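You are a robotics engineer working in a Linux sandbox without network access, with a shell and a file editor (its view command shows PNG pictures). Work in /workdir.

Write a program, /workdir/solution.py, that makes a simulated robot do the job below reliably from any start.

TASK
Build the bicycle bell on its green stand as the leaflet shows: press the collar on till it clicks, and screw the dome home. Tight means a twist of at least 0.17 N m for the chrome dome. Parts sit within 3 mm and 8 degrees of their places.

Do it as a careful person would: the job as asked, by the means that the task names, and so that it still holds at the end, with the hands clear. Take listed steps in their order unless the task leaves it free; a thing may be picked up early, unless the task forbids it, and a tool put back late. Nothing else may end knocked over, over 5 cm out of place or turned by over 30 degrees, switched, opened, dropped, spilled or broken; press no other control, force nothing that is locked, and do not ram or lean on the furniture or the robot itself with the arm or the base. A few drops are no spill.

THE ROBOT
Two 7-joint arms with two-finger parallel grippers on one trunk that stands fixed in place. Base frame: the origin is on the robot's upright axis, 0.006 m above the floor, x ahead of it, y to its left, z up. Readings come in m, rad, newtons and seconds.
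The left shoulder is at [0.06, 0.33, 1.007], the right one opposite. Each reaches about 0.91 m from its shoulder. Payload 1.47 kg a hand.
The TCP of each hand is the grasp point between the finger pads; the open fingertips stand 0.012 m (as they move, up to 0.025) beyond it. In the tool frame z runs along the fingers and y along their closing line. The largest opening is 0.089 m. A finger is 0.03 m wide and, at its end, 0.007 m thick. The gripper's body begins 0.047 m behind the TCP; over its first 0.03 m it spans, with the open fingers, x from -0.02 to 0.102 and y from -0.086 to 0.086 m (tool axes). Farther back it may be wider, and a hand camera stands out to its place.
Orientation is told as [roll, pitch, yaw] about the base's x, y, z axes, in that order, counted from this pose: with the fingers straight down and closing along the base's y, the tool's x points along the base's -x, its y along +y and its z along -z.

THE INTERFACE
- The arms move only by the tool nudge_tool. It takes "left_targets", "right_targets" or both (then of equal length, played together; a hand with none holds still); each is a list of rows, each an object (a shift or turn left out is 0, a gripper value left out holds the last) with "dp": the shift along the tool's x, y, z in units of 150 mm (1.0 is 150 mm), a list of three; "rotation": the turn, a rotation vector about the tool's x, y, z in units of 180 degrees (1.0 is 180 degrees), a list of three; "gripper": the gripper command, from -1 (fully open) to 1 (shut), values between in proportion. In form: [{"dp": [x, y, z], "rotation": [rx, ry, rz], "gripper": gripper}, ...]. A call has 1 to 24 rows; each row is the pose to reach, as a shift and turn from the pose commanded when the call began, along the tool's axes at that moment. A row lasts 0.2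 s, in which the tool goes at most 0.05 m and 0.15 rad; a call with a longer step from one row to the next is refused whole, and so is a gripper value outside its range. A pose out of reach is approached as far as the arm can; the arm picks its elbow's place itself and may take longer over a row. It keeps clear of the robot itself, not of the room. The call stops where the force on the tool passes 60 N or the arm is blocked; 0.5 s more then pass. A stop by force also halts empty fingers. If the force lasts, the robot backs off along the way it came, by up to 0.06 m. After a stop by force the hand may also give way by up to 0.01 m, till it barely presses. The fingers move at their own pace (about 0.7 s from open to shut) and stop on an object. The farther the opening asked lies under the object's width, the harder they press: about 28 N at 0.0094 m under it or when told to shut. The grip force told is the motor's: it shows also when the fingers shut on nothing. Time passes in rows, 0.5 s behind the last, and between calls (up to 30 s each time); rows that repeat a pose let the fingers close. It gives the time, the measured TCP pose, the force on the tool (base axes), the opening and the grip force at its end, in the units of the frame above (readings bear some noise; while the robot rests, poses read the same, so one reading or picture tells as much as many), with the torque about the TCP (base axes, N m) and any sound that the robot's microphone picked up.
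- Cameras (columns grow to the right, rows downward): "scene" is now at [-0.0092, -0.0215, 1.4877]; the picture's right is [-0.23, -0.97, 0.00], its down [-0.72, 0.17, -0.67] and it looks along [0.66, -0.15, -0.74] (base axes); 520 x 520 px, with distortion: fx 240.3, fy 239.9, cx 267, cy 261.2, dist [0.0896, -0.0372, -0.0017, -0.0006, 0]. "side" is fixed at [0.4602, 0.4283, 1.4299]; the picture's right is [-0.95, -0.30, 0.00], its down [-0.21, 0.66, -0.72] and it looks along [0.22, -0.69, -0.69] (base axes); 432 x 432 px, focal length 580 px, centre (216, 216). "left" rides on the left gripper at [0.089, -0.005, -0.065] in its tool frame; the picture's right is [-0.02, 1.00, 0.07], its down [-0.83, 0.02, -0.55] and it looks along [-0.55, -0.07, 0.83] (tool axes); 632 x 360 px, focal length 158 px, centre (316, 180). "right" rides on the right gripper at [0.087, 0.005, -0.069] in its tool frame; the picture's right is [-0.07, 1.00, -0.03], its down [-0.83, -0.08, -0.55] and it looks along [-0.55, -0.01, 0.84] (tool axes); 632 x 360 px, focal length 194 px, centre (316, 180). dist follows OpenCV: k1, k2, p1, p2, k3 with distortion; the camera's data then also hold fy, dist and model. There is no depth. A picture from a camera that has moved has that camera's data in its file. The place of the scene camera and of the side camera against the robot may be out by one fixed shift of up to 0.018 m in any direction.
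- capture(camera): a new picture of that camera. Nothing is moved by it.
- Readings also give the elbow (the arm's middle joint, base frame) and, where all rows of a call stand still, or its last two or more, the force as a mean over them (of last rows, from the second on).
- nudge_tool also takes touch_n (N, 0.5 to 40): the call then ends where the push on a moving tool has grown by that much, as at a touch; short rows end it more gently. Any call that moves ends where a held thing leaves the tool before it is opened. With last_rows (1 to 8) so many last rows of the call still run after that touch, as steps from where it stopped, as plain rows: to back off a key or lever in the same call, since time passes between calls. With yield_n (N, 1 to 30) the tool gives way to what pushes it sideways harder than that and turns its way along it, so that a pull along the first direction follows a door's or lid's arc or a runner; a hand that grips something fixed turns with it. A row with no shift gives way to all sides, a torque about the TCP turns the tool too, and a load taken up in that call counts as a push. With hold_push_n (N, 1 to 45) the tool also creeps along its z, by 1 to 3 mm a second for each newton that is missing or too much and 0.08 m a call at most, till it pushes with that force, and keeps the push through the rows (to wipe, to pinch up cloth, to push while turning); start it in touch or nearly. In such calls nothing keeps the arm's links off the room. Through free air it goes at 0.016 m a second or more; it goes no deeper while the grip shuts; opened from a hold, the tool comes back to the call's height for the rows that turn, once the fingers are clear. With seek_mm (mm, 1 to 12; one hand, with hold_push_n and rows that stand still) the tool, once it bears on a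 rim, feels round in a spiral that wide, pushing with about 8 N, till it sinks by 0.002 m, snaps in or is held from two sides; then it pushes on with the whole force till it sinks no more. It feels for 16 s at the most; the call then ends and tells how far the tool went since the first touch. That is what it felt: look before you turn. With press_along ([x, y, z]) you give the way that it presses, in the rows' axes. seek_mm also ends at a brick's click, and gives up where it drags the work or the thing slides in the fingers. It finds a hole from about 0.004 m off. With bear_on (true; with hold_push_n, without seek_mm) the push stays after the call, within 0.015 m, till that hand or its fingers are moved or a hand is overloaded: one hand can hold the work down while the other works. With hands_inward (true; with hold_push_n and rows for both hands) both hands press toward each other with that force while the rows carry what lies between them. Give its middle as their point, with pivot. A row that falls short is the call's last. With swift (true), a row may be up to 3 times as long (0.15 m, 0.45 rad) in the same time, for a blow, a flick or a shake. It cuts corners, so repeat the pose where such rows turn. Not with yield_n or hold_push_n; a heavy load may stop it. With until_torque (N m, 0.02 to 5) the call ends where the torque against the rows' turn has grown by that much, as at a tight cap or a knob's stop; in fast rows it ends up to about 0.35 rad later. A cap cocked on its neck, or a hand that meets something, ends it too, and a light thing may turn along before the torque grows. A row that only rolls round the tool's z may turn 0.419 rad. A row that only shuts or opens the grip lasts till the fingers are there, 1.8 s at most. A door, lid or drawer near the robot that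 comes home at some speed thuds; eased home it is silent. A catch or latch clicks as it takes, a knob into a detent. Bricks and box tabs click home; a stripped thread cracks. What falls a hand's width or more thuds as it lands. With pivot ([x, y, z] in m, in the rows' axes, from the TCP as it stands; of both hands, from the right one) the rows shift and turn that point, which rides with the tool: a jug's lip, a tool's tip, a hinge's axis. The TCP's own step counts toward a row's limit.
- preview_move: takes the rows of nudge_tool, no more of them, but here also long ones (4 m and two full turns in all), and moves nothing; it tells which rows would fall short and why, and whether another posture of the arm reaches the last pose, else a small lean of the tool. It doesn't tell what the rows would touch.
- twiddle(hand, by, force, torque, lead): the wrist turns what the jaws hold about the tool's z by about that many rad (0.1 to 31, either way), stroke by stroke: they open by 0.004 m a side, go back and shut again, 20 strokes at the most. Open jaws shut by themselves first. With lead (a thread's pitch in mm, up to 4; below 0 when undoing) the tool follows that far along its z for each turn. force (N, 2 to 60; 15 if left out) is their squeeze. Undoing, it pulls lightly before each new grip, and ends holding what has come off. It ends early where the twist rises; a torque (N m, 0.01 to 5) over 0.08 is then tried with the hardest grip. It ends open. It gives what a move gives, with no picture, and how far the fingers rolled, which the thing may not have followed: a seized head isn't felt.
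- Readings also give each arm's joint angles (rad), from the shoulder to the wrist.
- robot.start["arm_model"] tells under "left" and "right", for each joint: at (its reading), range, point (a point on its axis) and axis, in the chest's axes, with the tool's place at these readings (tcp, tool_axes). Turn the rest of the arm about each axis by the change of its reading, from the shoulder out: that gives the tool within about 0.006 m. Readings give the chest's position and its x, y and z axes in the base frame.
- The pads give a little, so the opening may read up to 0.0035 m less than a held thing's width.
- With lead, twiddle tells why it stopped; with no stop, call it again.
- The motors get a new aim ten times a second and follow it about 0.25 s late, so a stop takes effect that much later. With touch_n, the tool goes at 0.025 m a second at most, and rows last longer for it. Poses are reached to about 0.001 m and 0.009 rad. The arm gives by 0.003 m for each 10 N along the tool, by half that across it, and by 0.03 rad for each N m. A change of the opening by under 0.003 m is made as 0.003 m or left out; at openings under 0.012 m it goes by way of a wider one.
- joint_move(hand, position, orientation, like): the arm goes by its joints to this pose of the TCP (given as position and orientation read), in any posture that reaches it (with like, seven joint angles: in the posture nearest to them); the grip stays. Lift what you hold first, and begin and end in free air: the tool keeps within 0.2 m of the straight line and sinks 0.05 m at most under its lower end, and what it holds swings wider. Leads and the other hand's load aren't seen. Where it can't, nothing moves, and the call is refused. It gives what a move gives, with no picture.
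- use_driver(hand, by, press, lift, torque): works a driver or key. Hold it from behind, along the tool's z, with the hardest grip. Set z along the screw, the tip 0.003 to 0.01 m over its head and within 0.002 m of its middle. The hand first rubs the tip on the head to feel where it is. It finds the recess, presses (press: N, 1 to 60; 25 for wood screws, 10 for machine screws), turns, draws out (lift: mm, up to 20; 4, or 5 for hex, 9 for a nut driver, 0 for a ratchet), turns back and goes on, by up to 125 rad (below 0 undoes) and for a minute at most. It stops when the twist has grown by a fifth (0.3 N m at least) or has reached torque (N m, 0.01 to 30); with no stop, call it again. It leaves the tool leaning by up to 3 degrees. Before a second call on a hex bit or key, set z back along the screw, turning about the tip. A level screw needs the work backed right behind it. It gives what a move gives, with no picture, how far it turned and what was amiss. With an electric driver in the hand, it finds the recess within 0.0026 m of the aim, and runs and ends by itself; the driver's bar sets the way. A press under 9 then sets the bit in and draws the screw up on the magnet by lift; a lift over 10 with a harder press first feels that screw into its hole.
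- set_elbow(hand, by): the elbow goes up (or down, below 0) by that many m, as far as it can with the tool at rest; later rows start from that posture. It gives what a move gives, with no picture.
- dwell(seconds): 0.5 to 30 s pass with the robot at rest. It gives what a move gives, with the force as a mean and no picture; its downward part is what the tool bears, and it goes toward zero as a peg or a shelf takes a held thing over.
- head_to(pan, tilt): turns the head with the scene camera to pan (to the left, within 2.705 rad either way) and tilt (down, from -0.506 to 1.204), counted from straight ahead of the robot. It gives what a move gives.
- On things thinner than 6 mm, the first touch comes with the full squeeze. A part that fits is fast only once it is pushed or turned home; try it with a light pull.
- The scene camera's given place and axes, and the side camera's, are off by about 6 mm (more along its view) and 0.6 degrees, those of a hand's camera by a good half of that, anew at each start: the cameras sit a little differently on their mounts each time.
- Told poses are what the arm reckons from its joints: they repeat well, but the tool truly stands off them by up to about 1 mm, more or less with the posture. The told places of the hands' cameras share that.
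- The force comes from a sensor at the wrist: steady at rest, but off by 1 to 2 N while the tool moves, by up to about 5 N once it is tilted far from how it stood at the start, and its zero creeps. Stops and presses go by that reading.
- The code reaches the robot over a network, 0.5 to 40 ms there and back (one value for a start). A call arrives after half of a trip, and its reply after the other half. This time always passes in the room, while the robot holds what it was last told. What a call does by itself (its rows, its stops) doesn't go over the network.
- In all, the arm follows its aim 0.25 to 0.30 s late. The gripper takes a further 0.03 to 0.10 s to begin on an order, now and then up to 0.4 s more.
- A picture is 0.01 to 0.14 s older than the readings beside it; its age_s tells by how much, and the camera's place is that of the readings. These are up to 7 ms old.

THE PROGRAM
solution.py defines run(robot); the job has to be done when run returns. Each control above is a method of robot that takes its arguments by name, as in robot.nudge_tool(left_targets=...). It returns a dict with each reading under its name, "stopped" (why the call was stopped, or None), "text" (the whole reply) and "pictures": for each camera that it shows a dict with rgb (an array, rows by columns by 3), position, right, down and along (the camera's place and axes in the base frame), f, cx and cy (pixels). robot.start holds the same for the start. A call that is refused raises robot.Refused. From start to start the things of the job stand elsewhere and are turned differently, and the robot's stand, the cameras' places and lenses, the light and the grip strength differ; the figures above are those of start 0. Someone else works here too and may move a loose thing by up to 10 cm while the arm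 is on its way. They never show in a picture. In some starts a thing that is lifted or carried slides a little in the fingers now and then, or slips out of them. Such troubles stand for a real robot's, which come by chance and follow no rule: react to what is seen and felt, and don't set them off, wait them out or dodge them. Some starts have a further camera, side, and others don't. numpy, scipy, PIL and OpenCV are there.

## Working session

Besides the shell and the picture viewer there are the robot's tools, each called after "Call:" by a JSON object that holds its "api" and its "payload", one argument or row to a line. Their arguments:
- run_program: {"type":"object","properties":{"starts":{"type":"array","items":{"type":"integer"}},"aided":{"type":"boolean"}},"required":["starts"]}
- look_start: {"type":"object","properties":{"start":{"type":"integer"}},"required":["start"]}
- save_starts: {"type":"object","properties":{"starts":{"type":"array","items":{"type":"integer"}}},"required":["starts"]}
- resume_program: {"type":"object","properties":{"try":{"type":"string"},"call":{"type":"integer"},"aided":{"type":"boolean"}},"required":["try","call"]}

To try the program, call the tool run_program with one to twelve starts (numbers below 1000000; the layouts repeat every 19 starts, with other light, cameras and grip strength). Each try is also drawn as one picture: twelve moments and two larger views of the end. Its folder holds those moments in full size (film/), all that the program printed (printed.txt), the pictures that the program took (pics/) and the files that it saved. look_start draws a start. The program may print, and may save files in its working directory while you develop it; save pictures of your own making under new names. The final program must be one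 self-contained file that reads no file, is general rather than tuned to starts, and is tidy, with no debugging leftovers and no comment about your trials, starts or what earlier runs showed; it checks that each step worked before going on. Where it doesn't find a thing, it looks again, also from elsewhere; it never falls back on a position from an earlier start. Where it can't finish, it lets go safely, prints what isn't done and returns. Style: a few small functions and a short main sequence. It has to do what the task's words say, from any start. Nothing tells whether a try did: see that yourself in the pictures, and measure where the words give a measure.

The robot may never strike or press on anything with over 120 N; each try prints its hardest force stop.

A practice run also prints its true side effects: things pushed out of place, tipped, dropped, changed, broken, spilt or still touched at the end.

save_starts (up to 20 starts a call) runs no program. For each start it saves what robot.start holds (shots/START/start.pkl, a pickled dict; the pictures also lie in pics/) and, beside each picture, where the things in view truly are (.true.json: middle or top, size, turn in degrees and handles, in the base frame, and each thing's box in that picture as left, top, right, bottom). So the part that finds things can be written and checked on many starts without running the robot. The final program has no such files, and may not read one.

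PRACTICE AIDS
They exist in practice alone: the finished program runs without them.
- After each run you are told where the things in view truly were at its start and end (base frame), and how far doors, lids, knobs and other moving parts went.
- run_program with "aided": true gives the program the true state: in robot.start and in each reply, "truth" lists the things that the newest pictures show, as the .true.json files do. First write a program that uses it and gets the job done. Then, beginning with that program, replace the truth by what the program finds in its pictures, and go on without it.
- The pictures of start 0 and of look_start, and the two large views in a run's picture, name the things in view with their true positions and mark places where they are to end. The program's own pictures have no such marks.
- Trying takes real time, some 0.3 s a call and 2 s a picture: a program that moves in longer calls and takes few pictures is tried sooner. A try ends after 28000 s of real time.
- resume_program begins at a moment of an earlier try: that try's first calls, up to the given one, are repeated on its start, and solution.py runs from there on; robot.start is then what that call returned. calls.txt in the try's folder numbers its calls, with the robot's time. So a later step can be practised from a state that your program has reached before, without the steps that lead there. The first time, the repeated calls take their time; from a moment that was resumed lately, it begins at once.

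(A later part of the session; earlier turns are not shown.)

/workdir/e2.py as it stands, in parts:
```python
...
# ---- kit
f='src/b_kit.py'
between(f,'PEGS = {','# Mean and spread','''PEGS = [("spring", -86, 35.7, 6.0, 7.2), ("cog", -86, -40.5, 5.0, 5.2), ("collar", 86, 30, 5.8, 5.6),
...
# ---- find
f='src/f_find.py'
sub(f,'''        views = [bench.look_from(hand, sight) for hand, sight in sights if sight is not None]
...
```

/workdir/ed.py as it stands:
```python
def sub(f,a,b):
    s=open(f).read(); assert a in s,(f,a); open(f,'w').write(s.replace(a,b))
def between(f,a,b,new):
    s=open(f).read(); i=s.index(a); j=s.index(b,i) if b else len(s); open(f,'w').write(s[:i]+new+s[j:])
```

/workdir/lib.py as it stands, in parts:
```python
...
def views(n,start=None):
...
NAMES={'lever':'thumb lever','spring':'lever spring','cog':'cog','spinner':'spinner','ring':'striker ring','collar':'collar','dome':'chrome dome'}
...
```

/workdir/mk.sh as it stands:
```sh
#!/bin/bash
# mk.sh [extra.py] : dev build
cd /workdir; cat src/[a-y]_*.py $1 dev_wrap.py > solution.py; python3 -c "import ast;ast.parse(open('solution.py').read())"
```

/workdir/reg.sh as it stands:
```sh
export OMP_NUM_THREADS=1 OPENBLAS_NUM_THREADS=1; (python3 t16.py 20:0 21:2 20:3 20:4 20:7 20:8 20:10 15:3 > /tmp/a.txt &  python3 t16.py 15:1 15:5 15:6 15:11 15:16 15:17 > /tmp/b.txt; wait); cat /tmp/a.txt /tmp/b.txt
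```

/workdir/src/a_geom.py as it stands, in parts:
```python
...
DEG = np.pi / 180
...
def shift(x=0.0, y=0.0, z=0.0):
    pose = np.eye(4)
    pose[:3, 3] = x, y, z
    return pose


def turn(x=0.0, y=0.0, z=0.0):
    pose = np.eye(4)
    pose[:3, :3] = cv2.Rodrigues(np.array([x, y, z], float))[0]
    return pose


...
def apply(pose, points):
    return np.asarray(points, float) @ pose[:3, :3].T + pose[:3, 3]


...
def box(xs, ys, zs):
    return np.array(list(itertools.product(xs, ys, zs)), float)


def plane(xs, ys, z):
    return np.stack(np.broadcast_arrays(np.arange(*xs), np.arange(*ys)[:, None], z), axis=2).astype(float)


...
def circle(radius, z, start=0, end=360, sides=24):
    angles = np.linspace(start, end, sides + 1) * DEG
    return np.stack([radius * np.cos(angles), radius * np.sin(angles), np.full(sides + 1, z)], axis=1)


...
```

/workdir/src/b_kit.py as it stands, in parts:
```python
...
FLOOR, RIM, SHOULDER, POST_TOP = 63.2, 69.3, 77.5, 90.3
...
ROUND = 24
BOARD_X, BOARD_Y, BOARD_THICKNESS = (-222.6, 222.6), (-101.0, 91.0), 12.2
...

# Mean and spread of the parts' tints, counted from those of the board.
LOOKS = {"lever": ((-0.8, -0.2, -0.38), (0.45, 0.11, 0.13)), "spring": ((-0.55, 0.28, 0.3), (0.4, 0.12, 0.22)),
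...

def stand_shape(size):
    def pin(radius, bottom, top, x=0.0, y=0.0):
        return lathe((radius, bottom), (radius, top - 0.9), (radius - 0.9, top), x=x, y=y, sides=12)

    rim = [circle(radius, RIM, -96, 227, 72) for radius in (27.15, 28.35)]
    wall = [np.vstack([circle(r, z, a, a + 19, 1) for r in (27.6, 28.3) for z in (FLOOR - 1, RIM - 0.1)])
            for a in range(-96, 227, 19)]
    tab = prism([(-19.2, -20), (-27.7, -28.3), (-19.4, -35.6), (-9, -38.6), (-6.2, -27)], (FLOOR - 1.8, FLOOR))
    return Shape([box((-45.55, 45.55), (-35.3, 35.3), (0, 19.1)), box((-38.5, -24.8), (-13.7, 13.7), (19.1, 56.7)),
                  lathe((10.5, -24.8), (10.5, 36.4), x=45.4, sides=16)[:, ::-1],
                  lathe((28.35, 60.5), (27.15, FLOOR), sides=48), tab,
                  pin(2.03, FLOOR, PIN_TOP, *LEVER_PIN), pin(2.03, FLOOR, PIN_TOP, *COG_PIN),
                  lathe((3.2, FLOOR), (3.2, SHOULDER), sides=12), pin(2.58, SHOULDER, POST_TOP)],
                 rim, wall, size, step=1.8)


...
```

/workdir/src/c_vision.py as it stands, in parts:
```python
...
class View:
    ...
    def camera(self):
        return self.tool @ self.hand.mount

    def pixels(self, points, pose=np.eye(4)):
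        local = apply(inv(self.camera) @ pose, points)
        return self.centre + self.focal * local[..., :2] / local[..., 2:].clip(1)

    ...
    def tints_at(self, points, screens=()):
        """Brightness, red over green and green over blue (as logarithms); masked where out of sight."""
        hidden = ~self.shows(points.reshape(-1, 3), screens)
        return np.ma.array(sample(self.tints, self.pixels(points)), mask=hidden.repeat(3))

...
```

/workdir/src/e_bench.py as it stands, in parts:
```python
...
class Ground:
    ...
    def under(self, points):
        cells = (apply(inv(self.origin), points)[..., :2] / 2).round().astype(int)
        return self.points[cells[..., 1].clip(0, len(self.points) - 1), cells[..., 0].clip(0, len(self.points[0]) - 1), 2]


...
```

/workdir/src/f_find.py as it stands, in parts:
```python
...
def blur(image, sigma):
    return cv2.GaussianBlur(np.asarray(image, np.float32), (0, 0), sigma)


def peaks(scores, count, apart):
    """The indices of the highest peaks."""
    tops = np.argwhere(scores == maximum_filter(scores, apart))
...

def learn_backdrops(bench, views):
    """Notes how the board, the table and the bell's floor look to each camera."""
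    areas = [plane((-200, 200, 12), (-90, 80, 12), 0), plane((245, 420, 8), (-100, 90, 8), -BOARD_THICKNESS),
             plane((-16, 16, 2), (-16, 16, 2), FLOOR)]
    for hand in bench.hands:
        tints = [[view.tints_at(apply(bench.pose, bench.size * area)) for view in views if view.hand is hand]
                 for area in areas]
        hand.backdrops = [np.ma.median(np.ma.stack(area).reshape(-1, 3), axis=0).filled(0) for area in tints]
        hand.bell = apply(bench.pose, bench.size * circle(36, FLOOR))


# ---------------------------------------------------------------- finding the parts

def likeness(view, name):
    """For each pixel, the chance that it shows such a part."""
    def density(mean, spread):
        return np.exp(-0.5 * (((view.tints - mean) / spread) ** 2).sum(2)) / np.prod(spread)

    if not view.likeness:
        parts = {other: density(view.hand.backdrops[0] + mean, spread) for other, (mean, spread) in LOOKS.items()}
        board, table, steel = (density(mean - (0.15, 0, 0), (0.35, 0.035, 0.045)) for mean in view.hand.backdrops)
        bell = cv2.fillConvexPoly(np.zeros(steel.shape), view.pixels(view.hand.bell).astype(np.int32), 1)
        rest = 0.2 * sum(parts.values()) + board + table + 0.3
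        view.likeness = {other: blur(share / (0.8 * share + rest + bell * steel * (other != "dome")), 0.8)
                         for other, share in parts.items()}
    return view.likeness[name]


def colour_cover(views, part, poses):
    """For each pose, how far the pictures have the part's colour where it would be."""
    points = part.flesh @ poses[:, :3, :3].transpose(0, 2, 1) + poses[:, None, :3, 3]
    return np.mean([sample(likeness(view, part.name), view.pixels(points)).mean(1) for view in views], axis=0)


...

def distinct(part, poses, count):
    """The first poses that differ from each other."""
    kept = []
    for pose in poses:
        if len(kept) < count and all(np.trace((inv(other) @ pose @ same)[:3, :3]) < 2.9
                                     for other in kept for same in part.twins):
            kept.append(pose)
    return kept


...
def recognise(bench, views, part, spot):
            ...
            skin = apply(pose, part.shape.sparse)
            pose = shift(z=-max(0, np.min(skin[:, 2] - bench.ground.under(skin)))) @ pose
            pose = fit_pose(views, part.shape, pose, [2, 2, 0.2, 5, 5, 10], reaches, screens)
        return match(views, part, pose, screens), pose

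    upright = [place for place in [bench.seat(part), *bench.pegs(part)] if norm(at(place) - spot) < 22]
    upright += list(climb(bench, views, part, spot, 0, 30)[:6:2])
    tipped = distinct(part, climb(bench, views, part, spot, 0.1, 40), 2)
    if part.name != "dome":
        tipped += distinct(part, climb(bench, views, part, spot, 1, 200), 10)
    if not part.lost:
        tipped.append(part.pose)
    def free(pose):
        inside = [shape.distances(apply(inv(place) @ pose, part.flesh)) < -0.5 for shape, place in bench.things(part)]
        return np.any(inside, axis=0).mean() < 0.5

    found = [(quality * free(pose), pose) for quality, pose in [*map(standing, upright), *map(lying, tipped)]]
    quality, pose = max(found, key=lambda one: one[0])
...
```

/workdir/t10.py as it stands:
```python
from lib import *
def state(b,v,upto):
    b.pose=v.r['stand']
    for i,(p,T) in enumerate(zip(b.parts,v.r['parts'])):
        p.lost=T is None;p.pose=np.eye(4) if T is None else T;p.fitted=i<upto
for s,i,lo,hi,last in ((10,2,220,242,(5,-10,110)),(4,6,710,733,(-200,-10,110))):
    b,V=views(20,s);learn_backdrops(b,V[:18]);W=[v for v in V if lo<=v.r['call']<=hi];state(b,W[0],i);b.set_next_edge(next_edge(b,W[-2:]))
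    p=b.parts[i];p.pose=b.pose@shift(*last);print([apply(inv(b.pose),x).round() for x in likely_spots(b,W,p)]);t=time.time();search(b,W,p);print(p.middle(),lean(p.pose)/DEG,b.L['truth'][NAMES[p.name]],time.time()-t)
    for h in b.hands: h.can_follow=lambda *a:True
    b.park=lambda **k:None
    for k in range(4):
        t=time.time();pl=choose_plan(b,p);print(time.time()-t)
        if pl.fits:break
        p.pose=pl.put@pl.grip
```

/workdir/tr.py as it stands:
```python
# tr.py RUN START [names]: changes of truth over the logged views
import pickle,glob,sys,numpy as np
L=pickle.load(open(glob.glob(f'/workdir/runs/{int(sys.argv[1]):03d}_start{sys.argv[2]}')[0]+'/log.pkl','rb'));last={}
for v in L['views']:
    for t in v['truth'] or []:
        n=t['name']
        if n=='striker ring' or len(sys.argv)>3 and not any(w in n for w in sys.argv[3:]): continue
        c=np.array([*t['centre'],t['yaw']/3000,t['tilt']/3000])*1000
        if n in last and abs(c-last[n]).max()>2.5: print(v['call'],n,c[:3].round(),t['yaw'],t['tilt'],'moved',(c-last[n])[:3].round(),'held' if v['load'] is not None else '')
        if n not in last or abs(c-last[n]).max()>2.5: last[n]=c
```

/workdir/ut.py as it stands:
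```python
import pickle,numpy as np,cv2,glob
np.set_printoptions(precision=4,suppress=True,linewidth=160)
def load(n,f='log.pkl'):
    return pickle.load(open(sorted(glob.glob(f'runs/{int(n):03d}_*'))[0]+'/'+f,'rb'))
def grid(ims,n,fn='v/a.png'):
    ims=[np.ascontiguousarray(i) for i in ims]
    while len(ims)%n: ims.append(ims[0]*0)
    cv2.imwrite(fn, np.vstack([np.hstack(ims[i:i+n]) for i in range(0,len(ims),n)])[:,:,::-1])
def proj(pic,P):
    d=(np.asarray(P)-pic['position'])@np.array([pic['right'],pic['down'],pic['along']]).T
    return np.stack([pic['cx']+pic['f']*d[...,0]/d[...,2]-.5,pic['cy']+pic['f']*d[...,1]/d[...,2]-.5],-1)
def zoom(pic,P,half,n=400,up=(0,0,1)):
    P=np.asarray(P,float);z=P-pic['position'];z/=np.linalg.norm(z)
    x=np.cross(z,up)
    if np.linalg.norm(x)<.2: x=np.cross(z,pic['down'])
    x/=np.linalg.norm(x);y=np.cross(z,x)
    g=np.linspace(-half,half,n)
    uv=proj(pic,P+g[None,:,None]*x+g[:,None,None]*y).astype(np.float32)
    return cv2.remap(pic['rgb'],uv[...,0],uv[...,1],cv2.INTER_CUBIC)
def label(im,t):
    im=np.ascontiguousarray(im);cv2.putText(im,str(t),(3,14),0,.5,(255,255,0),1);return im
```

```bash
cd /workdir && cat > t18.py <<'E'
from lib import *
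import lib
lib.say=lambda *a:None
D=[]
for a in "20:0 21:2 20:3 20:4 20:7 20:8 20:10 15:1 15:5 15:6 15:11 15:16 15:17 19:13".split():
    b,V=views(*a.split(':'));S=[v for v in V if 'survey' in v.tag][:6];b.pose=S[0].r['stand'];learn_backdrops(b,V[:S[0].n]);T=[t for v in S for t in v.r['truth']]
    for h in b.hands:
        row={'a':a,'board':h.backdrops[0],'steel':h.backdrops[2],'table':h.backdrops[1]}
        for p in b.parts:
            if p.symmetry!=ROUND: continue
            t=[t for t in T if t['name']==NAMES[p.name]][0];P=p.flesh*.8-p.shape.middle*.8+1000*np.array(t['centre'])
            x=np.ma.vstack([v.tints_at(P,[(b.stand,b.pose)]) for v in V[4:S[-1].n+1] if v.hand is h]);row[p.name]=np.ma.median(x,0).filled(0);row[p.name+'s']=x.std(0).filled(0)
        D.append(row)
for r in D[1::2]: print(r['a'],*[r[k] for k in('board','steel','table','dome','domes')])
for k in('dome','cog','collar','ring','spring'):
    for w in (0,.5,1): x=np.array([r[k]-w*r['steel']-(1-w)*r['board'] for r in D]);print(k,w,x.mean(0),x.std(0).round(3)*10,np.mean([r[k+'s'] for r in D],0))
E
python3 t18.py
```

```text
20:0 [4.91 0.09 0.09] [ 5.08 -0.03 -0.05] [4.33 0.18 0.01] [ 4.98 -0.01  0.02] [0.33 0.03 0.04]
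21:2 [4.86 0.18 0.3 ] [5.46 0.05 0.09] [4.48 0.2  0.53] [4.83 0.08 0.17] [0.28 0.03 0.04]
20:3 [4.82 0.12 0.19] [ 5.08 -0.02  0.03] [4.43 0.22 0.08] [4.97 0.02 0.08] [0.25 0.04 0.03]
20:4 [4.93 0.15 0.09] [ 5.17  0.01 -0.06] [4.29 0.22 0.44] [4.78 0.08 0.02] [0.22 0.04 0.04]
20:7 [4.78 0.17 0.26] [5.16 0.08 0.08] [4.4  0.37 0.18] [4.57 0.08 0.13] [0.31 0.02 0.03]
20:8 [4.77 0.18 0.19] [5.   0.02 0.04] [4.46 0.2  0.31] [4.66 0.03 0.1 ] [0.28 0.05 0.03]
20:10 [4.96 0.17 0.27] [5.24 0.   0.03] [4.57 0.29 0.12] [5.12 0.06 0.11] [0.19 0.04 0.03]
15:1 [4.73 0.15 0.34] [5.16 0.07 0.05] [4.27 0.17 0.41] [4.93 0.07 0.11] [0.25 0.05 0.03]
15:5 [4.73 0.08 0.28] [ 5.06 -0.03 -0.02] [4.41 0.18 0.08] [ 4.85 -0.02  0.06] [0.26 0.04 0.04]
15:6 [4.75 0.06 0.23] [ 4.99 -0.02  0.04] [4.2  0.17 0.39] [ 4.55 -0.02  0.08] [0.32 0.03 0.03]
15:11 [4.73 0.12 0.24] [ 5.2  -0.02 -0.02] [4.21 0.3  0.15] [ 4.57 -0.01  0.02] [0.34 0.05 0.03]
15:16 [5.04 0.16 0.29] [5.31 0.01 0.04] [4.59 0.28 0.25] [4.81 0.03 0.11] [0.27 0.04 0.03]
15:17 [4.78 0.17 0.25] [5.01 0.08 0.01] [4.25 0.28 0.28] [4.7  0.06 0.05] [0.27 0.06 0.03]
19:13 [4.72 0.08 0.22] [ 5.12 -0.01  0.05] [4.29 0.24 0.17] [4.71 0.   0.11] [0.31 0.03 0.03]
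dome 0 [-0.03 -0.11 -0.15] [1.51 0.22 0.51] [0.27 0.04 0.03]
dome 0.5 [-0.14 -0.04 -0.05] [1.71 0.17 0.29] [0.27 0.04 0.03]
dome 1 [-0.25  0.02  0.05] [2.17 0.21 0.16] [0.27 0.04 0.03]
cog 0 [ 0.4  -0.07 -0.12] [1.23 0.21 0.46] [0.3  0.03 0.04]
cog 0.5 [ 0.29 -0.01 -0.02] [0.98 0.1  0.25] [0.3  0.03 0.04]
cog 1 [0.18 0.05 0.08] [1.24 0.1  0.18] [0.3  0.03 0.04]
collar 0 [-0.84 -0.03 -0.09] [1.11 0.18 0.4 ] [0.39 0.04 0.07]
collar 0.5 [-0.95  0.03  0.01] [1.4  0.16 0.26] [0.39 0.04 0.07]
collar 1 [-1.06  0.09  0.11] [1.95 0.22 0.31] [0.39 0.04 0.07]
ring 0 [-0.45  0.13  0.45] [1.16 0.34 0.8 ] [0.38 0.07 0.23]
ring 0.5 [-0.56  0.19  0.55] [1.48 0.38 0.92] [0.38 0.07 0.23]
ring 1 [-0.67  0.25  0.65] [2.03 0.46 1.08] [0.38 0.07 0.23]
spring 0 [-0.37  0.19  0.14] [0.86 0.37 0.64] [0.28 0.12 0.16]
spring 0.5 [-0.49  0.25  0.24] [1.13 0.34 0.71] [0.28 0.12 0.16]
spring 1 [-0.6   0.31  0.35] [1.72 0.36 0.85] [0.28 0.12 0.16]
```

```bash
cd /workdir && cat > e3.py <<'E'
from ed import *
f='src/f_find.py'
between('src/b_kit.py',"# Mean and spread of the parts' tints",'def stand_shape','''# Mean and spread of the parts' tints, counted from a grey as bright as the board.
LOOKS = {"lever": ((-0.8, -0.11, -0.22), (0.45, 0.11, 0.13)), "spring": ((-0.55, 0.38, 0.46), (0.4, 0.12, 0.22)),
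         "cog": ((0.3, 0.03, 0.05), (0.3, 0.035, 0.05)), "spinner": ((-0.8, 1.15, 0.06), (0.55, 0.4, 0.35)),
         "ring": ((-0.35, 0.22, 0.66), (0.5, 0.08, 0.24)), "collar": ((-0.95, 0.06, 0.05), (0.42, 0.055, 0.085)),
         "dome": ((-0.08, 0.0, 0.01), (0.35, 0.05, 0.045))}


''')
between(f,'def learn_backdrops','# ---------------------------------------------------------------- finding the parts','''def learn_backdrops(bench, views):
    """Notes how the board, the table and the bell's steel floor look to each camera."""
    def usual_tint(hand, area):
        tints = np.ma.vstack([view.tints_at(apply(bench.pose, bench.size * area)) for view in views if view.hand is hand])
        return np.median(tints.data[tints[..., 0].filled(GLARE) < GLARE], axis=0)

    areas = [plane((-200, 200, 12), (-90, 80, 12), 0), plane((245, 420, 8), (-100, 90, 8), -BOARD_THICKNESS),
             plane((-16, 16, 2), (-16, 16, 2), FLOOR)]
    for hand in bench.hands:
        hand.backdrops = [usual_tint(hand, area) for area in areas]
        hand.bell = apply(bench.pose, bench.size * circle(36, FLOOR))


''')
sub('src/c_vision.py','''np.float32)


def camera_pose''','''np.float32)
GLARE = 5.45


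def camera_pose''')
between(f,'    if not view.likeness:','def colour_cover','''    if name not in view.likeness:
        board, table, steel = view.hand.backdrops
        grey = board + (0, 0.8, 0.8) * (steel - board)
        parts = {other: density(grey + mean, spread) for other, (mean, spread) in LOOKS.items()
                 if {name, other} != {"cog", "dome"}}
        bell = cv2.fillConvexPoly(np.zeros(view.rgb.shape[:2]), view.pixels(view.hand.bell).astype(np.int32), 1)
        backdrop = sum(weight * density(mean - (0.15, 0, 0), (0.35, 0.035, 0.045))
                       for mean, weight in ((board, 1), (table, 1), (steel, bell * (name != "dome"))))
        view.likeness[name] = blur(parts[name] / (0.8 * parts[name] + 0.2 * sum(parts.values()) + backdrop + 0.3), 0.8)
    return view.likeness[name]


''')
sub(f,'''def distinct(''','''def lowest_pose(bench, part, spot):
    """How a part that is put down upright on the spot comes to rest: it may lean on a board's edge."""
    poses = [shift(*spot) @ turn(*tilt * DEG) @ shift(*-part.shape.middle) for tilt in box(*[range(-24, 25, 3)] * 2, (0,))]
    skins = [apply(pose, part.shape.sparse) for pose in poses]
    rises = [np.max(bench.ground.under(skin) - skin[:, 2]) for skin in skins]
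    return shift(z=min(rises)) @ poses[np.argmin(rises)]


def distinct(''')
sub(f,'''    if part.name != "dome":
        tipped +=''','''    if part.name == "dome":
        middle = apply(tipped[0], part.shape.middle)
        tipped = [lowest_pose(bench, part, middle + offset) for offset in box((-6, 0, 6), (-6, 0, 6), (0,))]
    else:
        tipped +=''')
E
python3 e3.py; bash reg.sh; python3 t10.py | grep -v "^plan"
```

```text
20:0 dome 0.9(19/19) lever 2.6 spinner 0.6 cog 0.5 collar 0.6 spring 1.1 ring 0.9 ring 0.6 apart 54
21:2 dome 1.6 lever 2.7 spinner 0.7 cog 0.6 collar 1.4 spring 0.9 ring 1.2 ring 1.1 apart 47
20:3 dome 1.7(20/19) lever 3.5 spinner 0.5(83/90) cog 0.9 collar 1.4 spring 0.9 ring 1.1 ring 0.8 apart 51
20:4 dome 1.3 lever 2.0 spinner 1.0 cog 1.6 collar 0.7 spring 1.4 ring 1.2 ring 1.1 apart 54
20:7 dome 0.9 lever 3.2 spinner 0.3 cog 0.6 collar 0.6 spring 0.2 ring 0.2 ring 0.6 apart 48
20:8 dome 3.6 lever 2.8 spinner 0.6 cog 0.7 collar 1.4 spring 0.8 ring 0.7 ring 1.1 apart 53
20:10 dome 0.8 lever 3.1 spinner 0.1 cog 0.7 collar 0.4 spring 0.9 ring 0.6 ring 0.6 apart 54
15:3 dome 1.5(19/19) lever 3.4 spinner 0.5(84/90) cog 0.9 collar 1.4 spring 0.8 ring 1.0 ring 0.6 apart 50
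     close: lever q0.65 3.3 spring q0.51 0.9 cog q0.48 1.1 spinner q0.65 0.6(90/90) collar q0.63 1.2 dome q0.46 1.7(20/19)
15:1 dome 2.2 lever 2.4(90/90) spinner 0.6 cog 1.5 collar 1.7 spring 1.0 ring 1.5 ring 1.7 apart 49
     close: lever q0.64 2.6(91/90) spring q0.55 1.1 cog q0.45 1.3 spinner q0.76 0.9 collar q0.69 1.4 dome q0.57 0.8
15:5 dome 1.1 lever 2.9(20/22) spinner 1.2 cog 0.9 collar 0.6 spring 1.2 ring 1.3 ring 0.2 apart 51
     close: lever q0.66 2.6(23/22) spring q0.57 0.9 cog q0.57 0.9 spinner q0.73 1.0 collar q0.62 0.6 dome q0.52 0.9
15:6 dome 1.3 lever 1.8(91/90) spinner 0.4 cog 0.8 collar 0.4 spring 0.9 ring 0.4 ring 0.6 apart 48
     close: lever q0.61 2.5(90/90) spring q0.51 0.8 cog q0.40 0.8 spinner q0.70 0.9 collar q0.68 0.3 dome q0.50 0.7
15:11 dome 1.8 lever 2.5 spinner 0.5(91/90) cog 0.5 collar 0.7 spring 0.9 ring 0.3 ring 0.6 apart 51
     close: lever q0.68 2.8 spring q0.54 0.8 cog q0.52 0.8 spinner q0.53 1.5(96/90) collar q0.65 0.7 dome q0.38 0.4
15:16 dome 1.5 lever 1.9(94/90) spinner 0.6 cog 1.2 collar 0.8 spring 1.2 ring 0.8 ring 0.7 apart 50
     close: lever q0.69 2.4(90/90) spring q0.51 1.1 cog q0.61 1.1 spinner q0.60 0.6 collar q0.61 0.9 dome q0.47 0.8
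15:17 dome 2.3(16/14) lever 3.1 spinner 0.9(119/123) cog 1.2 collar 1.2 spring 1.2 ring 1.1 ring 1.1 apart 47
     close: lever q0.63 2.4 spring q0.47 1.2 cog q0.49 1.3 spinner q0.59 1.4(122/123) collar q0.60 1.0 dome q0.39 1.0(11/14)
[array([ 14., -14.,  73.]), array([34.,  8., 62.]), array([-212.,  112.,   -7.]), array([152., 112.,  -7.])]
search cog [0.46] 
[ 622.37 -184.23  829.81] 43.139383889717834 [{'name': 'cog', 'centre': [0.621, -0.185, 0.829], 'size': [0.02, 0.02, 0.011], 'yaw': 35.0, 'tilt': 43, 'foot_top_z': [0.816, 0.842]}] 1.861860752105713Traceback (most recent call last):
  File "/workdir/t10.py", line 12, in <module>
    t=time.time();pl=choose_plan(b,p);print(time.time()-t)
                     ~~~~~~~~~~~^^^^^
  File "/workdir/src/g_grasp.py", line 211, in choose_plan
    raise Trouble(f"the {part.name} cannot be taken where it lies")
lib.Trouble: the cog cannot be taken where it lies
```

```bash
cd /workdir && ./mk.sh
```

```text
(no output)
```

Call:
{"api": "run_program", "payload": {
  "starts": [1,2,3,4,5,7,9,10],
  "aided": true
}}

```text
start 1: the program ran to its end; ended at 1537 s after 776 calls; force stops 0; side effects: none; picture: runs/022_start1/film.png
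truly, at the start (base frame, m): thumb lever middle [0.602, 0.049, 0.755], turned -29.0 degrees; lever spring middle [0.752, 0.052, 0.758], turned 93.0 degrees; cog middle [0.664, 0.061, 0.764], turned 42.0 degrees; spinner middle [0.579, -0.052, 0.752], turned -103.0 degrees; chrome dome middle [0.675, -0.282, 0.753], turned 89.0 degrees; black lock nut middle [0.643, 0.298, 0.762], turned -93.0 degrees; bell base middle [0.697, -0.024, 0.798], turned -93.0 degrees; lock washer middle [0.637, 0.351, 0.763], turned -93.0 degrees; bicycle bell board middle [0.694, -0.024, 0.754], turned -93.0 degrees; hub cone middle [0.701, 0.294, 0.763], turned -93.0 degrees; snap ring middle [0.696, 0.366, 0.763], turned -93.0 degrees
truly, at the end (base frame, m): thumb lever middle [0.71, -0.007, 0.826], turned 167.0 degrees; lever spring middle [0.702, -0.009, 0.821], turned 13.0 degrees; cog middle [0.684, -0.024, 0.82], turned -58.0 degrees; spinner middle [0.697, -0.027, 0.825], turned 168.0 degrees; striker ring middle [0.681, -0.024, 0.831], turned 151.0 degrees; chrome dome middle [0.697, -0.026, 0.834], turned -127.0 degrees; hub cone middle [0.701, 0.294, 0.763], turned -93.0 degrees; snap ring middle [0.696, 0.366, 0.763], turned -93.0 degrees; hub sprocket middle [0.684, 0.453, 0.762], turned -93.0 degrees; driver middle [0.77, 0.3, 0.764], turned -93.0 degrees; ball cage middle [0.777, 0.377, 0.756], turned -93.0 degrees; ball ring middle [0.779, 0.459, 0.76], turned -93.0 degrees; axle stand middle [0.755, 0.557, 0.813], turned -93.0 degrees; hub gear board middle [0.727, 0.555, 0.755], turned -93.0 degrees
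Trouble: the jaws did not close on the lever as they should
Trouble: the jaws did not close on the lever as they should
Trouble: the jaws did not close on the lever as they should
Trouble: the stand is not where it was
Trouble: the stand is not where it was
The bell is built.

start 2: the program ran to its end; ended at 1112 s after 553 calls; force stops 0; side effects: none; picture: runs/022_start2/film.png
truly, at the start (base frame, m): thumb lever middle [0.611, 0.049, 0.759], turned -175.0 degrees; lever spring middle [0.682, -0.127, 0.77], turned 141.0 degrees; cog middle [0.613, -0.117, 0.77], turned -116.0 degrees; spinner middle [0.704, -0.037, 0.77], turned -151.0 degrees; striker ring middle [0.579, -0.319, 0.77], turned 96.0 degrees; chrome dome middle [0.687, -0.366, 0.771], turned -40.0 degrees; black lock nut middle [0.609, 0.119, 0.77], turned -96.0 degrees; lock washer middle [0.605, 0.174, 0.771], turned -96.0 degrees; hub cone middle [0.669, 0.113, 0.771], turned -96.0 degrees; snap ring middle [0.666, 0.188, 0.771], turned -96.0 degrees; bell base middle [0.637, -0.201, 0.802], turned -98.0 degrees; driver middle [0.74, 0.116, 0.772], turned -96.0 degrees; bicycle bell board middle [0.634, -0.2, 0.761], turned -98.0 degrees; hub sprocket middle [0.658, 0.278, 0.77], turned -96.0 degrees; ball cage middle [0.751, 0.196, 0.764], turned -96.0 degrees
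truly, at the end (base frame, m): thumb lever middle [0.615, -0.189, 0.828], turned -105.0 degrees; lever spring middle [0.618, -0.197, 0.824], turned 148.0 degrees; cog middle [0.63, -0.214, 0.823], turned -141.0 degrees; spinner middle [0.633, -0.203, 0.828], turned -105.0 degrees; striker ring middle [0.628, -0.219, 0.833], turned 58.0 degrees; chrome dome middle [0.633, -0.203, 0.836], turned 134.0 degrees; lock washer middle [0.605, 0.174, 0.771], turned -96.0 degrees; black lock nut middle [0.609, 0.119, 0.77], turned -96.0 degrees; hub cone middle [0.669, 0.113, 0.771], turned -96.0 degrees; snap ring middle [0.666, 0.188, 0.771], turned -96.0 degrees; hub sprocket middle [0.658, 0.278, 0.77], turned -96.0 degrees; driver middle [0.74, 0.116, 0.772], turned -96.0 degrees; ball cage middle [0.751, 0.196, 0.764], turned -96.0 degrees; ball ring middle [0.757, 0.28, 0.768], turned -96.0 degrees; axle stand middle [0.736, 0.382, 0.823], turned -96.0 degrees; hub gear board middle [0.707, 0.381, 0.762], turned -96.0 degrees
The bell is built.

start 3: the program ran to its end; ended at 1579 s after 764 calls; force stops 0; side effects: none; picture: runs/022_start3/film.png
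truly, at the start (base frame, m): thumb lever middle [0.7, 0.335, 0.759], turned -153.0 degrees; lever spring middle [0.693, 0.216, 0.759], turned -78.0 degrees; cog middle [0.619, 0.201, 0.759], turned -157.0 degrees; spinner middle [0.557, 0.145, 0.743], turned 101.0 degrees; striker ring middle [0.649, 0.032, 0.759], turned -93.0 degrees; striker ring middle [0.659, -0.017, 0.759], turned -60.0 degrees; collar middle [0.723, 0.047, 0.759], turned -78.0 degrees; chrome dome middle [0.625, -0.098, 0.757], turned -120.0 degrees; black lock nut middle [0.538, 0.416, 0.757], turned -78.0 degrees; lock washer middle [0.518, 0.467, 0.758], turned -78.0 degrees; hub cone middle [0.596, 0.428, 0.758], turned -78.0 degrees; bell base middle [0.674, 0.125, 0.794], turned -78.0 degrees; bicycle bell board middle [0.671, 0.124, 0.749], turned -78.0 degrees; snap ring middle [0.572, 0.497, 0.758], turned -78.0 degrees
truly, at the end (base frame, m): thumb lever middle [0.645, 0.132, 0.822], turned -79.0 degrees; lever spring middle [0.651, 0.125, 0.817], turned -50.0 degrees; cog middle [0.671, 0.114, 0.816], turned -156.0 degrees; spinner middle [0.669, 0.127, 0.822], turned 99.0 degrees; striker ring middle [0.667, 0.144, 0.827], turned -83.0 degrees; striker ring middle [0.673, 0.11, 0.827], turned -39.0 degrees; collar middle [0.669, 0.127, 0.83], turned -9.0 degrees; chrome dome middle [0.669, 0.127, 0.83], turned 7.0 degrees; hub cone middle [0.596, 0.428, 0.758], turned -78.0 degrees; snap ring middle [0.572, 0.497, 0.758], turned -78.0 degrees; hub sprocket middle [0.537, 0.58, 0.757], turned -78.0 degrees; driver middle [0.663, 0.451, 0.759], turned -78.0 degrees; ball cage middle [0.649, 0.53, 0.759], turned -78.0 degrees; ball ring middle [0.629, 0.611, 0.755], turned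 -78.0 degrees; axle stand middle [0.58, 0.701, 0.809], turned -78.0 degrees; hub gear board middle [0.553, 0.692, 0.749], turned -78.0 degrees
The bell is built.

start 4: the program ran to its end; ended at 3001 s after 1370 calls; force stops 0; side effects: none; picture: runs/022_start4/film.png
truly, at the start (base frame, m): thumb lever middle [0.7, 0.312, 0.759], turned 133.0 degrees; lever spring middle [0.73, 0.189, 0.759], turned 99.0 degrees; cog middle [0.651, 0.171, 0.759], turned 166.0 degrees; spinner middle [0.636, 0.074, 0.759], turned 175.0 degrees; striker ring middle [0.687, -0.009, 0.759], turned 112.0 degrees; striker ring middle [0.699, -0.061, 0.759], turned -68.0 degrees; collar middle [0.766, 0.009, 0.758], turned -77.0 degrees; chrome dome middle [0.69, -0.134, 0.76], turned 172.0 degrees; black lock nut middle [0.571, 0.385, 0.754], turned -77.0 degrees; lock washer middle [0.55, 0.434, 0.755], turned -77.0 degrees; hub cone middle [0.627, 0.398, 0.756], turned -77.0 degrees; snap ring middle [0.602, 0.465, 0.755], turned -77.0 degrees; driver middle [0.692, 0.422, 0.757], turned -77.0 degrees; bell base middle [0.712, 0.091, 0.796], turned -77.0 degrees; hub sprocket middle [0.566, 0.546, 0.755], turned -77.0 degrees; bicycle bell board middle [0.709, 0.09, 0.748], turned -77.0 degrees
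truly, at the end (base frame, m): thumb lever middle [0.686, 0.095, 0.826], turned -79.0 degrees; lever spring middle [0.692, 0.088, 0.821], turned 125.0 degrees; cog middle [0.715, 0.076, 0.82], turned 67.0 degrees; spinner middle [0.712, 0.09, 0.825], turned 99.0 degrees; striker ring middle [0.715, 0.073, 0.832], turned 120.0 degrees; striker ring middle [0.709, 0.108, 0.832], turned -79.0 degrees; collar middle [0.712, 0.09, 0.834], turned -46.0 degrees; chrome dome middle [0.703, -0.118, 0.76], turned -17.0 degrees; black lock nut middle [0.571, 0.385, 0.754], turned -77.0 degrees; lock washer middle [0.55, 0.434, 0.755], turned -77.0 degrees; hub cone middle [0.627, 0.398, 0.756], turned -77.0 degrees; snap ring middle [0.602, 0.465, 0.755], turned -77.0 degrees; hub sprocket middle [0.566, 0.546, 0.755], turned -77.0 degrees; driver middle [0.692, 0.422, 0.757], turned -77.0 degrees; ball cage middle [0.677, 0.499, 0.749], turned -77.0 degrees; ball ring middle [0.656, 0.578, 0.752], turned -77.0 degrees
Trouble: the cog slipped out of the fingers
Not done: dome

start 5: the program ran to its end; ended at 1118 s after 566 calls; force stops 0; side effects: none; picture: runs/022_start5/film.png
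truly, at the start (base frame, m): thumb lever middle [0.702, 0.069, 0.767], turned -14.0 degrees; lever spring middle [0.705, -0.089, 0.772], turned 179.0 degrees; cog middle [0.63, -0.074, 0.772], turned 148.0 degrees; spinner middle [0.737, 0.021, 0.773], turned 38.0 degrees; striker ring middle [0.591, -0.244, 0.772], turned -89.0 degrees; striker ring middle [0.58, -0.295, 0.772], turned 84.0 degrees; collar middle [0.666, -0.26, 0.772], turned -101.0 degrees; chrome dome middle [0.618, -0.388, 0.773], turned -42.0 degrees; black lock nut middle [0.635, 0.142, 0.771], turned -101.0 degrees; lock washer middle [0.636, 0.199, 0.772], turned -101.0 degrees; bell base middle [0.652, -0.168, 0.808], turned -101.0 degrees; bicycle bell board middle [0.648, -0.167, 0.762], turned -101.0 degrees; hub cone middle [0.695, 0.13, 0.772], turned -101.0 degrees; snap ring middle [0.7, 0.207, 0.771], turned -101.0 degrees
truly, at the end (base frame, m): thumb lever middle [0.633, -0.154, 0.837], turned -102.0 degrees; lever spring middle [0.636, -0.163, 0.832], turned 147.0 degrees; cog middle [0.651, -0.182, 0.831], turned 139.0 degrees; spinner middle [0.654, -0.168, 0.836], turned 78.0 degrees; striker ring middle [0.657, -0.152, 0.842], turned -166.0 degrees; striker ring middle [0.651, -0.185, 0.842], turned 54.0 degrees; collar middle [0.653, -0.168, 0.844], turned -85.0 degrees; chrome dome middle [0.653, -0.168, 0.845], turned 62.0 degrees; black lock nut middle [0.635, 0.142, 0.771], turned -101.0 degrees; hub cone middle [0.695, 0.13, 0.772], turned -101.0 degrees; snap ring middle [0.7, 0.207, 0.771], turned -101.0 degrees; hub sprocket middle [0.701, 0.301, 0.771], turned -101.0 degrees; driver middle [0.769, 0.125, 0.773], turned -101.0 degrees; ball cage middle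 [0.788, 0.207, 0.772], turned -101.0 degrees; ball ring middle [0.802, 0.293, 0.768], turned -101.0 degrees; axle stand middle [0.791, 0.4, 0.826], turned -101.0 degrees
The bell is built.

start 7: the program ran to its end; ended at 1664 s after 640 calls; force stops 0; side effects: none; picture: runs/022_start7/film.png
truly, at the start (base frame, m): thumb lever middle [0.784, -0.075, 0.764], turned -145.0 degrees; lever spring middle [0.743, -0.162, 0.758], turned -24.0 degrees; cog middle [0.683, -0.138, 0.764], turned -1.0 degrees; spinner middle [0.706, -0.099, 0.764], turned -132.0 degrees; striker ring middle [0.65, -0.294, 0.764], turned -114.0 degrees; striker ring middle [0.642, -0.341, 0.764], turned 91.0 degrees; collar middle [0.695, -0.297, 0.758], turned -35.0 degrees; chrome dome middle [0.717, -0.488, 0.753], turned -21.0 degrees; bell base middle [0.705, -0.223, 0.796], turned -100.0 degrees; black lock nut middle [0.687, 0.087, 0.763], turned -100.0 degrees; lock washer middle [0.688, 0.141, 0.764], turned -100.0 degrees; bicycle bell board middle [0.701, -0.222, 0.754], turned -100.0 degrees
truly, at the end (base frame, m): thumb lever middle [0.686, -0.211, 0.822], turned -100.0 degrees; lever spring middle [0.743, -0.162, 0.758], turned -24.0 degrees; cog middle [0.683, -0.138, 0.764], turned -1.0 degrees; spinner middle [0.706, -0.099, 0.764], turned -132.0 degrees; striker ring middle [0.65, -0.294, 0.764], turned -114.0 degrees; striker ring middle [0.642, -0.341, 0.764], turned 91.0 degrees; collar middle [0.695, -0.297, 0.758], turned -35.0 degrees; chrome dome middle [0.717, -0.488, 0.753], turned -21.0 degrees; hub cone middle [0.745, 0.076, 0.764], turned -100.0 degrees; snap ring middle [0.749, 0.15, 0.764], turned -100.0 degrees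; hub sprocket middle [0.747, 0.239, 0.763], turned -100.0 degrees; driver middle [0.816, 0.073, 0.765], turned -100.0 degrees; ball cage middle [0.832, 0.151, 0.764], turned -100.0 degrees; ball ring middle [0.844, 0.233, 0.761], turned -100.0 degrees; axle stand middle [0.832, 0.335, 0.815], turned -100.0 degrees; hub gear board middle [0.803, 0.337, 0.755], turned -100.0 degrees
e: the spring cannot be taken where it lies
Trouble: the spring cannot be taken where it lies
Trouble: the spring cannot be taken where it lies
Trouble: the spring cannot be taken where it lies
Trouble: the spring cannot be taken where it lies
Trouble: the spring cannot be taken where it lies
Trouble: the spring cannot be taken where it lies
Trouble: the spring cannot be taken where it lies
Trouble: the spring cannot be taken where it lies
Not done: spring, cog, spinner, ring, ring, collar, dome

start 9: the program ran to its end; ended at 1295 s after 624 calls; force stops 0; side effects: none; picture: runs/022_start9/film.png
truly, at the start (base frame, m): thumb lever middle [0.701, 0.059, 0.771], turned -27.0 degrees; lever spring middle [0.643, 0.285, 0.765], turned -166.0 degrees; cog middle [0.581, 0.251, 0.771], turned 88.0 degrees; spinner middle [0.512, 0.331, 0.771], turned -119.0 degrees; striker ring middle [0.617, 0.087, 0.771], turned -92.0 degrees; collar middle [0.701, 0.094, 0.765], turned -164.0 degrees; chrome dome middle [0.685, -0.045, 0.768], turned -63.0 degrees; black lock nut middle [0.492, 0.469, 0.769], turned -76.0 degrees; bell base middle [0.639, 0.179, 0.805], turned -76.0 degrees; hub cone middle [0.549, 0.483, 0.77], turned -76.0 degrees; lock washer middle [0.469, 0.519, 0.77], turned -76.0 degrees; bicycle bell board middle [0.635, 0.178, 0.761], turned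 -76.0 degrees
truly, at the end (base frame, m): thumb lever middle [0.623, 0.194, 0.832], turned -107.0 degrees; lever spring middle [0.625, 0.186, 0.828], turned 69.0 degrees; cog middle [0.637, 0.166, 0.827], turned 50.0 degrees; spinner middle [0.641, 0.179, 0.832], turned -106.0 degrees; striker ring middle [0.645, 0.195, 0.838], turned -106.0 degrees; collar middle [0.641, 0.179, 0.84], turned 126.0 degrees; chrome dome middle [0.641, 0.179, 0.84], turned -71.0 degrees; black lock nut middle [0.492, 0.469, 0.769], turned -76.0 degrees; hub cone middle [0.549, 0.483, 0.77], turned -76.0 degrees; snap ring middle [0.521, 0.551, 0.77], turned -76.0 degrees; hub sprocket middle [0.483, 0.633, 0.769], turned -76.0 degrees; driver middle [0.614, 0.51, 0.771], turned -76.0 degrees; ball cage middle [0.597, 0.587, 0.763], turned -76.0 degrees; ball ring middle [0.574, 0.668, 0.767], turned -76.0 degrees; axle stand middle [0.52, 0.756, 0.822], turned -76.0 degrees; hub gear board middle [0.494, 0.745, 0.761], turned -76.0 degrees
Trouble: the spring is no longer where it was
The bell is built.

start 10: the program ran to its end; ended at 1096 s after 551 calls; force stops 0; side effects: none; picture: runs/022_start10/film.png
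truly, at the start (base frame, m): thumb lever middle [0.511, -0.299, 0.766], turned -88.0 degrees; lever spring middle [0.696, -0.096, 0.766], turned -93.0 degrees; cog middle [0.617, -0.076, 0.766], turned 33.0 degrees; spinner middle [0.527, -0.205, 0.766], turned -51.0 degrees; striker ring middle [0.567, -0.252, 0.766], turned -111.0 degrees; striker ring middle [0.554, -0.304, 0.766], turned -114.0 degrees; collar middle [0.645, -0.271, 0.765], turned -104.0 degrees; chrome dome middle [0.6, -0.401, 0.767], turned -31.0 degrees; black lock nut middle [0.635, 0.136, 0.763], turned -104.0 degrees; bell base middle [0.635, -0.175, 0.803], turned -104.0 degrees; bicycle bell board middle [0.631, -0.174, 0.755], turned -104.0 degrees; hub cone middle [0.694, 0.121, 0.764], turned -104.0 degrees; lock washer middle [0.639, 0.193, 0.764], turned -104.0 degrees
truly, at the end (base frame, m): thumb lever middle [0.616, -0.158, 0.833], turned -107.0 degrees; lever spring middle [0.617, -0.168, 0.828], turned -25.0 degrees; cog middle [0.632, -0.189, 0.827], turned 14.0 degrees; spinner middle [0.636, -0.175, 0.833], turned -106.0 degrees; striker ring middle [0.641, -0.157, 0.839], turned -100.0 degrees; striker ring middle [0.631, -0.191, 0.839], turned -130.0 degrees; collar middle [0.636, -0.175, 0.841], turned -90.0 degrees; chrome dome middle [0.636, -0.175, 0.842], turned 176.0 degrees; lock washer middle [0.639, 0.193, 0.764], turned -104.0 degrees; black lock nut middle [0.635, 0.136, 0.763], turned -104.0 degrees; hub cone middle [0.694, 0.121, 0.764], turned -104.0 degrees; snap ring middle [0.703, 0.198, 0.764], turned -104.0 degrees; hub sprocket middle [0.708, 0.291, 0.763], turned -104.0 degrees; driver middle [0.767, 0.113, 0.765], turned -104.0 degrees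; ball cage middle [0.791, 0.193, 0.765], turned -104.0 degrees; ball ring middle [0.809, 0.278, 0.761], turned -104.0 degrees
The bell is built.
```

```bash
cd /workdir && for s in 1 2 9 3 5 10; do echo "== $s"; grep -h "twist\|stroke\|pressed\|touch [0-9-]" runs/022_start$s/full.txt | sed -E 's/ +/ /g; s/\[ /[/g' | awk '/stroke/{n++; last=$0; t=t" "$(NF-1); next} {if(n){print n" strokes:" t " | "last; n=0;t=""} if(/twist/) printf "%d/%s@%d ", $3,$6,$7; else print}' ; echo; python3 tr.py 22 $s base; done
```

```text
== 1
#532 touch 2.32 7.7 0.0
#538 pressed 30 False [-0.33 -0.19 0.02]
14 strokes: 10.0 0.0 0.0 -20.0 -20.0 0.0 0.0 0.0 0.0 0.0 0.0 0.0 -30.0 -90.0 | #670 stroke 845.36 [2.1 0.8 0.6] -90.0 -51.25
99/6.5]@0 109/7.7]@-4 179/7.6]@-9 179/7.3]@-14 149/7.8]@-19 189/6.@0 209/7.4]@-29 179/7.1]@-32 169/7.3]@-37 109/7.7]@-42 149/7.1]@-47 129/7.9]@-52 159/6.6]@-57 149/6.9]@-62 149/7.2]@-67 132/7.@0 1 strokes: -100.0 | #727 stroke 844.66 [-0.1 1.5 1.2] -100.0 -0.59
160/6.3]@0 189/6.1]@-5 211/7.@0 220/7.2]@-12 220/7.4]@-14 130/7.@0 210/7.4]@-21 221/6.1]@-24 230/7.2]@-26 
698 bell base [696. -26. 798.] -159.0 0 moved [-1. -2.  0.] 
748 bell base [697. -25. 798.] 169.0 0 moved [1. 1. 0.] 
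== 2
#405 touch 1.92 6.9 0.0
#413 pressed 40 False [-1.12 0.09 -0.38]
10 strokes: -10.0 10.0 0.0 10.0 10.0 10.0 0.0 0.0 10.0 -100.0 | #524 stroke 848.36 [1.1 -0.1 0.3] -100.0 -84.82
119/6.5]@-20 159/7.3]@-25 189/7.7]@-30 179/7.7]@-35 259/7.2]@-40 
420 bell base [ 632. -202.  802.] -99.0 0 moved [-5. -1.  0.] 
== 9
#454 touch 1.98 8.0 0.0
#459 pressed 25 False [0.53 -0.89 0.08]
13 strokes: 10.0 0.0 0.0 0.0 -10.0 -10.0 0.0 0.0 0.0 -10.0 0.0 -10.0 -100.0 | #590 stroke 852.99 [0. 0.9 1.8] -100.0 -15.3
90/6.7]@2 110/7.3]@-2 140/7.1]@-7 161/7.5]@-12 170/5.9]@-17 201/7.9]@-22 171/8.2]@-26 180/7.3]@-31 230/6.5]@-36 
611 bell base [640. 179. 805.] -106.0 0 moved [1. 0. 0.] 
== 3
#550 touch 2.3 8.3 0.0
#556 pressed 30 False [-0.25 0.33 0.4 ]
15 strokes: 20.0 30.0 30.0 30.0 30.0 20.0 10.0 20.0 20.0 20.0 0.0 20.0 30.0 30.0 -80.0 | #736 stroke 843.56 [-0.5 -0.4 -0.9] -80.0 -15.37
108/6.1]@0 158/6.3]@-5 228/6.4]@-9 248/7.2]@-11 
245 bell base [671. 126. 794.] -80.0 0 moved [-3.  1.  0.] held
652 bell base [667. 126. 794.] -78.0 0 moved [-4.  0.  0.] 
== 5
#419 touch 1.51 7.5 0.0
#423 pressed 20 False [-0.33 -0.44 0.01]
11 strokes: 0.0 10.0 10.0 0.0 10.0 10.0 -10.0 -10.0 0.0 20.0 -80.0 | #539 stroke 855.24 [2.2 1.6 1. ] -80.0 -81.39
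90/7.5]@-8 100/7.3]@-12 280/7.1]@-17 
== 10
#406 touch 2.18 7.6 0.0
#413 pressed 35 False [-0.78 0.76 0.38]
10 strokes: 10.0 -30.0 20.0 20.0 10.0 0.0 20.0 20.0 10.0 -80.0 | #523 stroke 851.91 [0.8 0.4 0.1] -80.0 -68.2
119/7.4]@-10 158/6.2]@-15 138/8.6]@-20 430/7.7]@-25 
```

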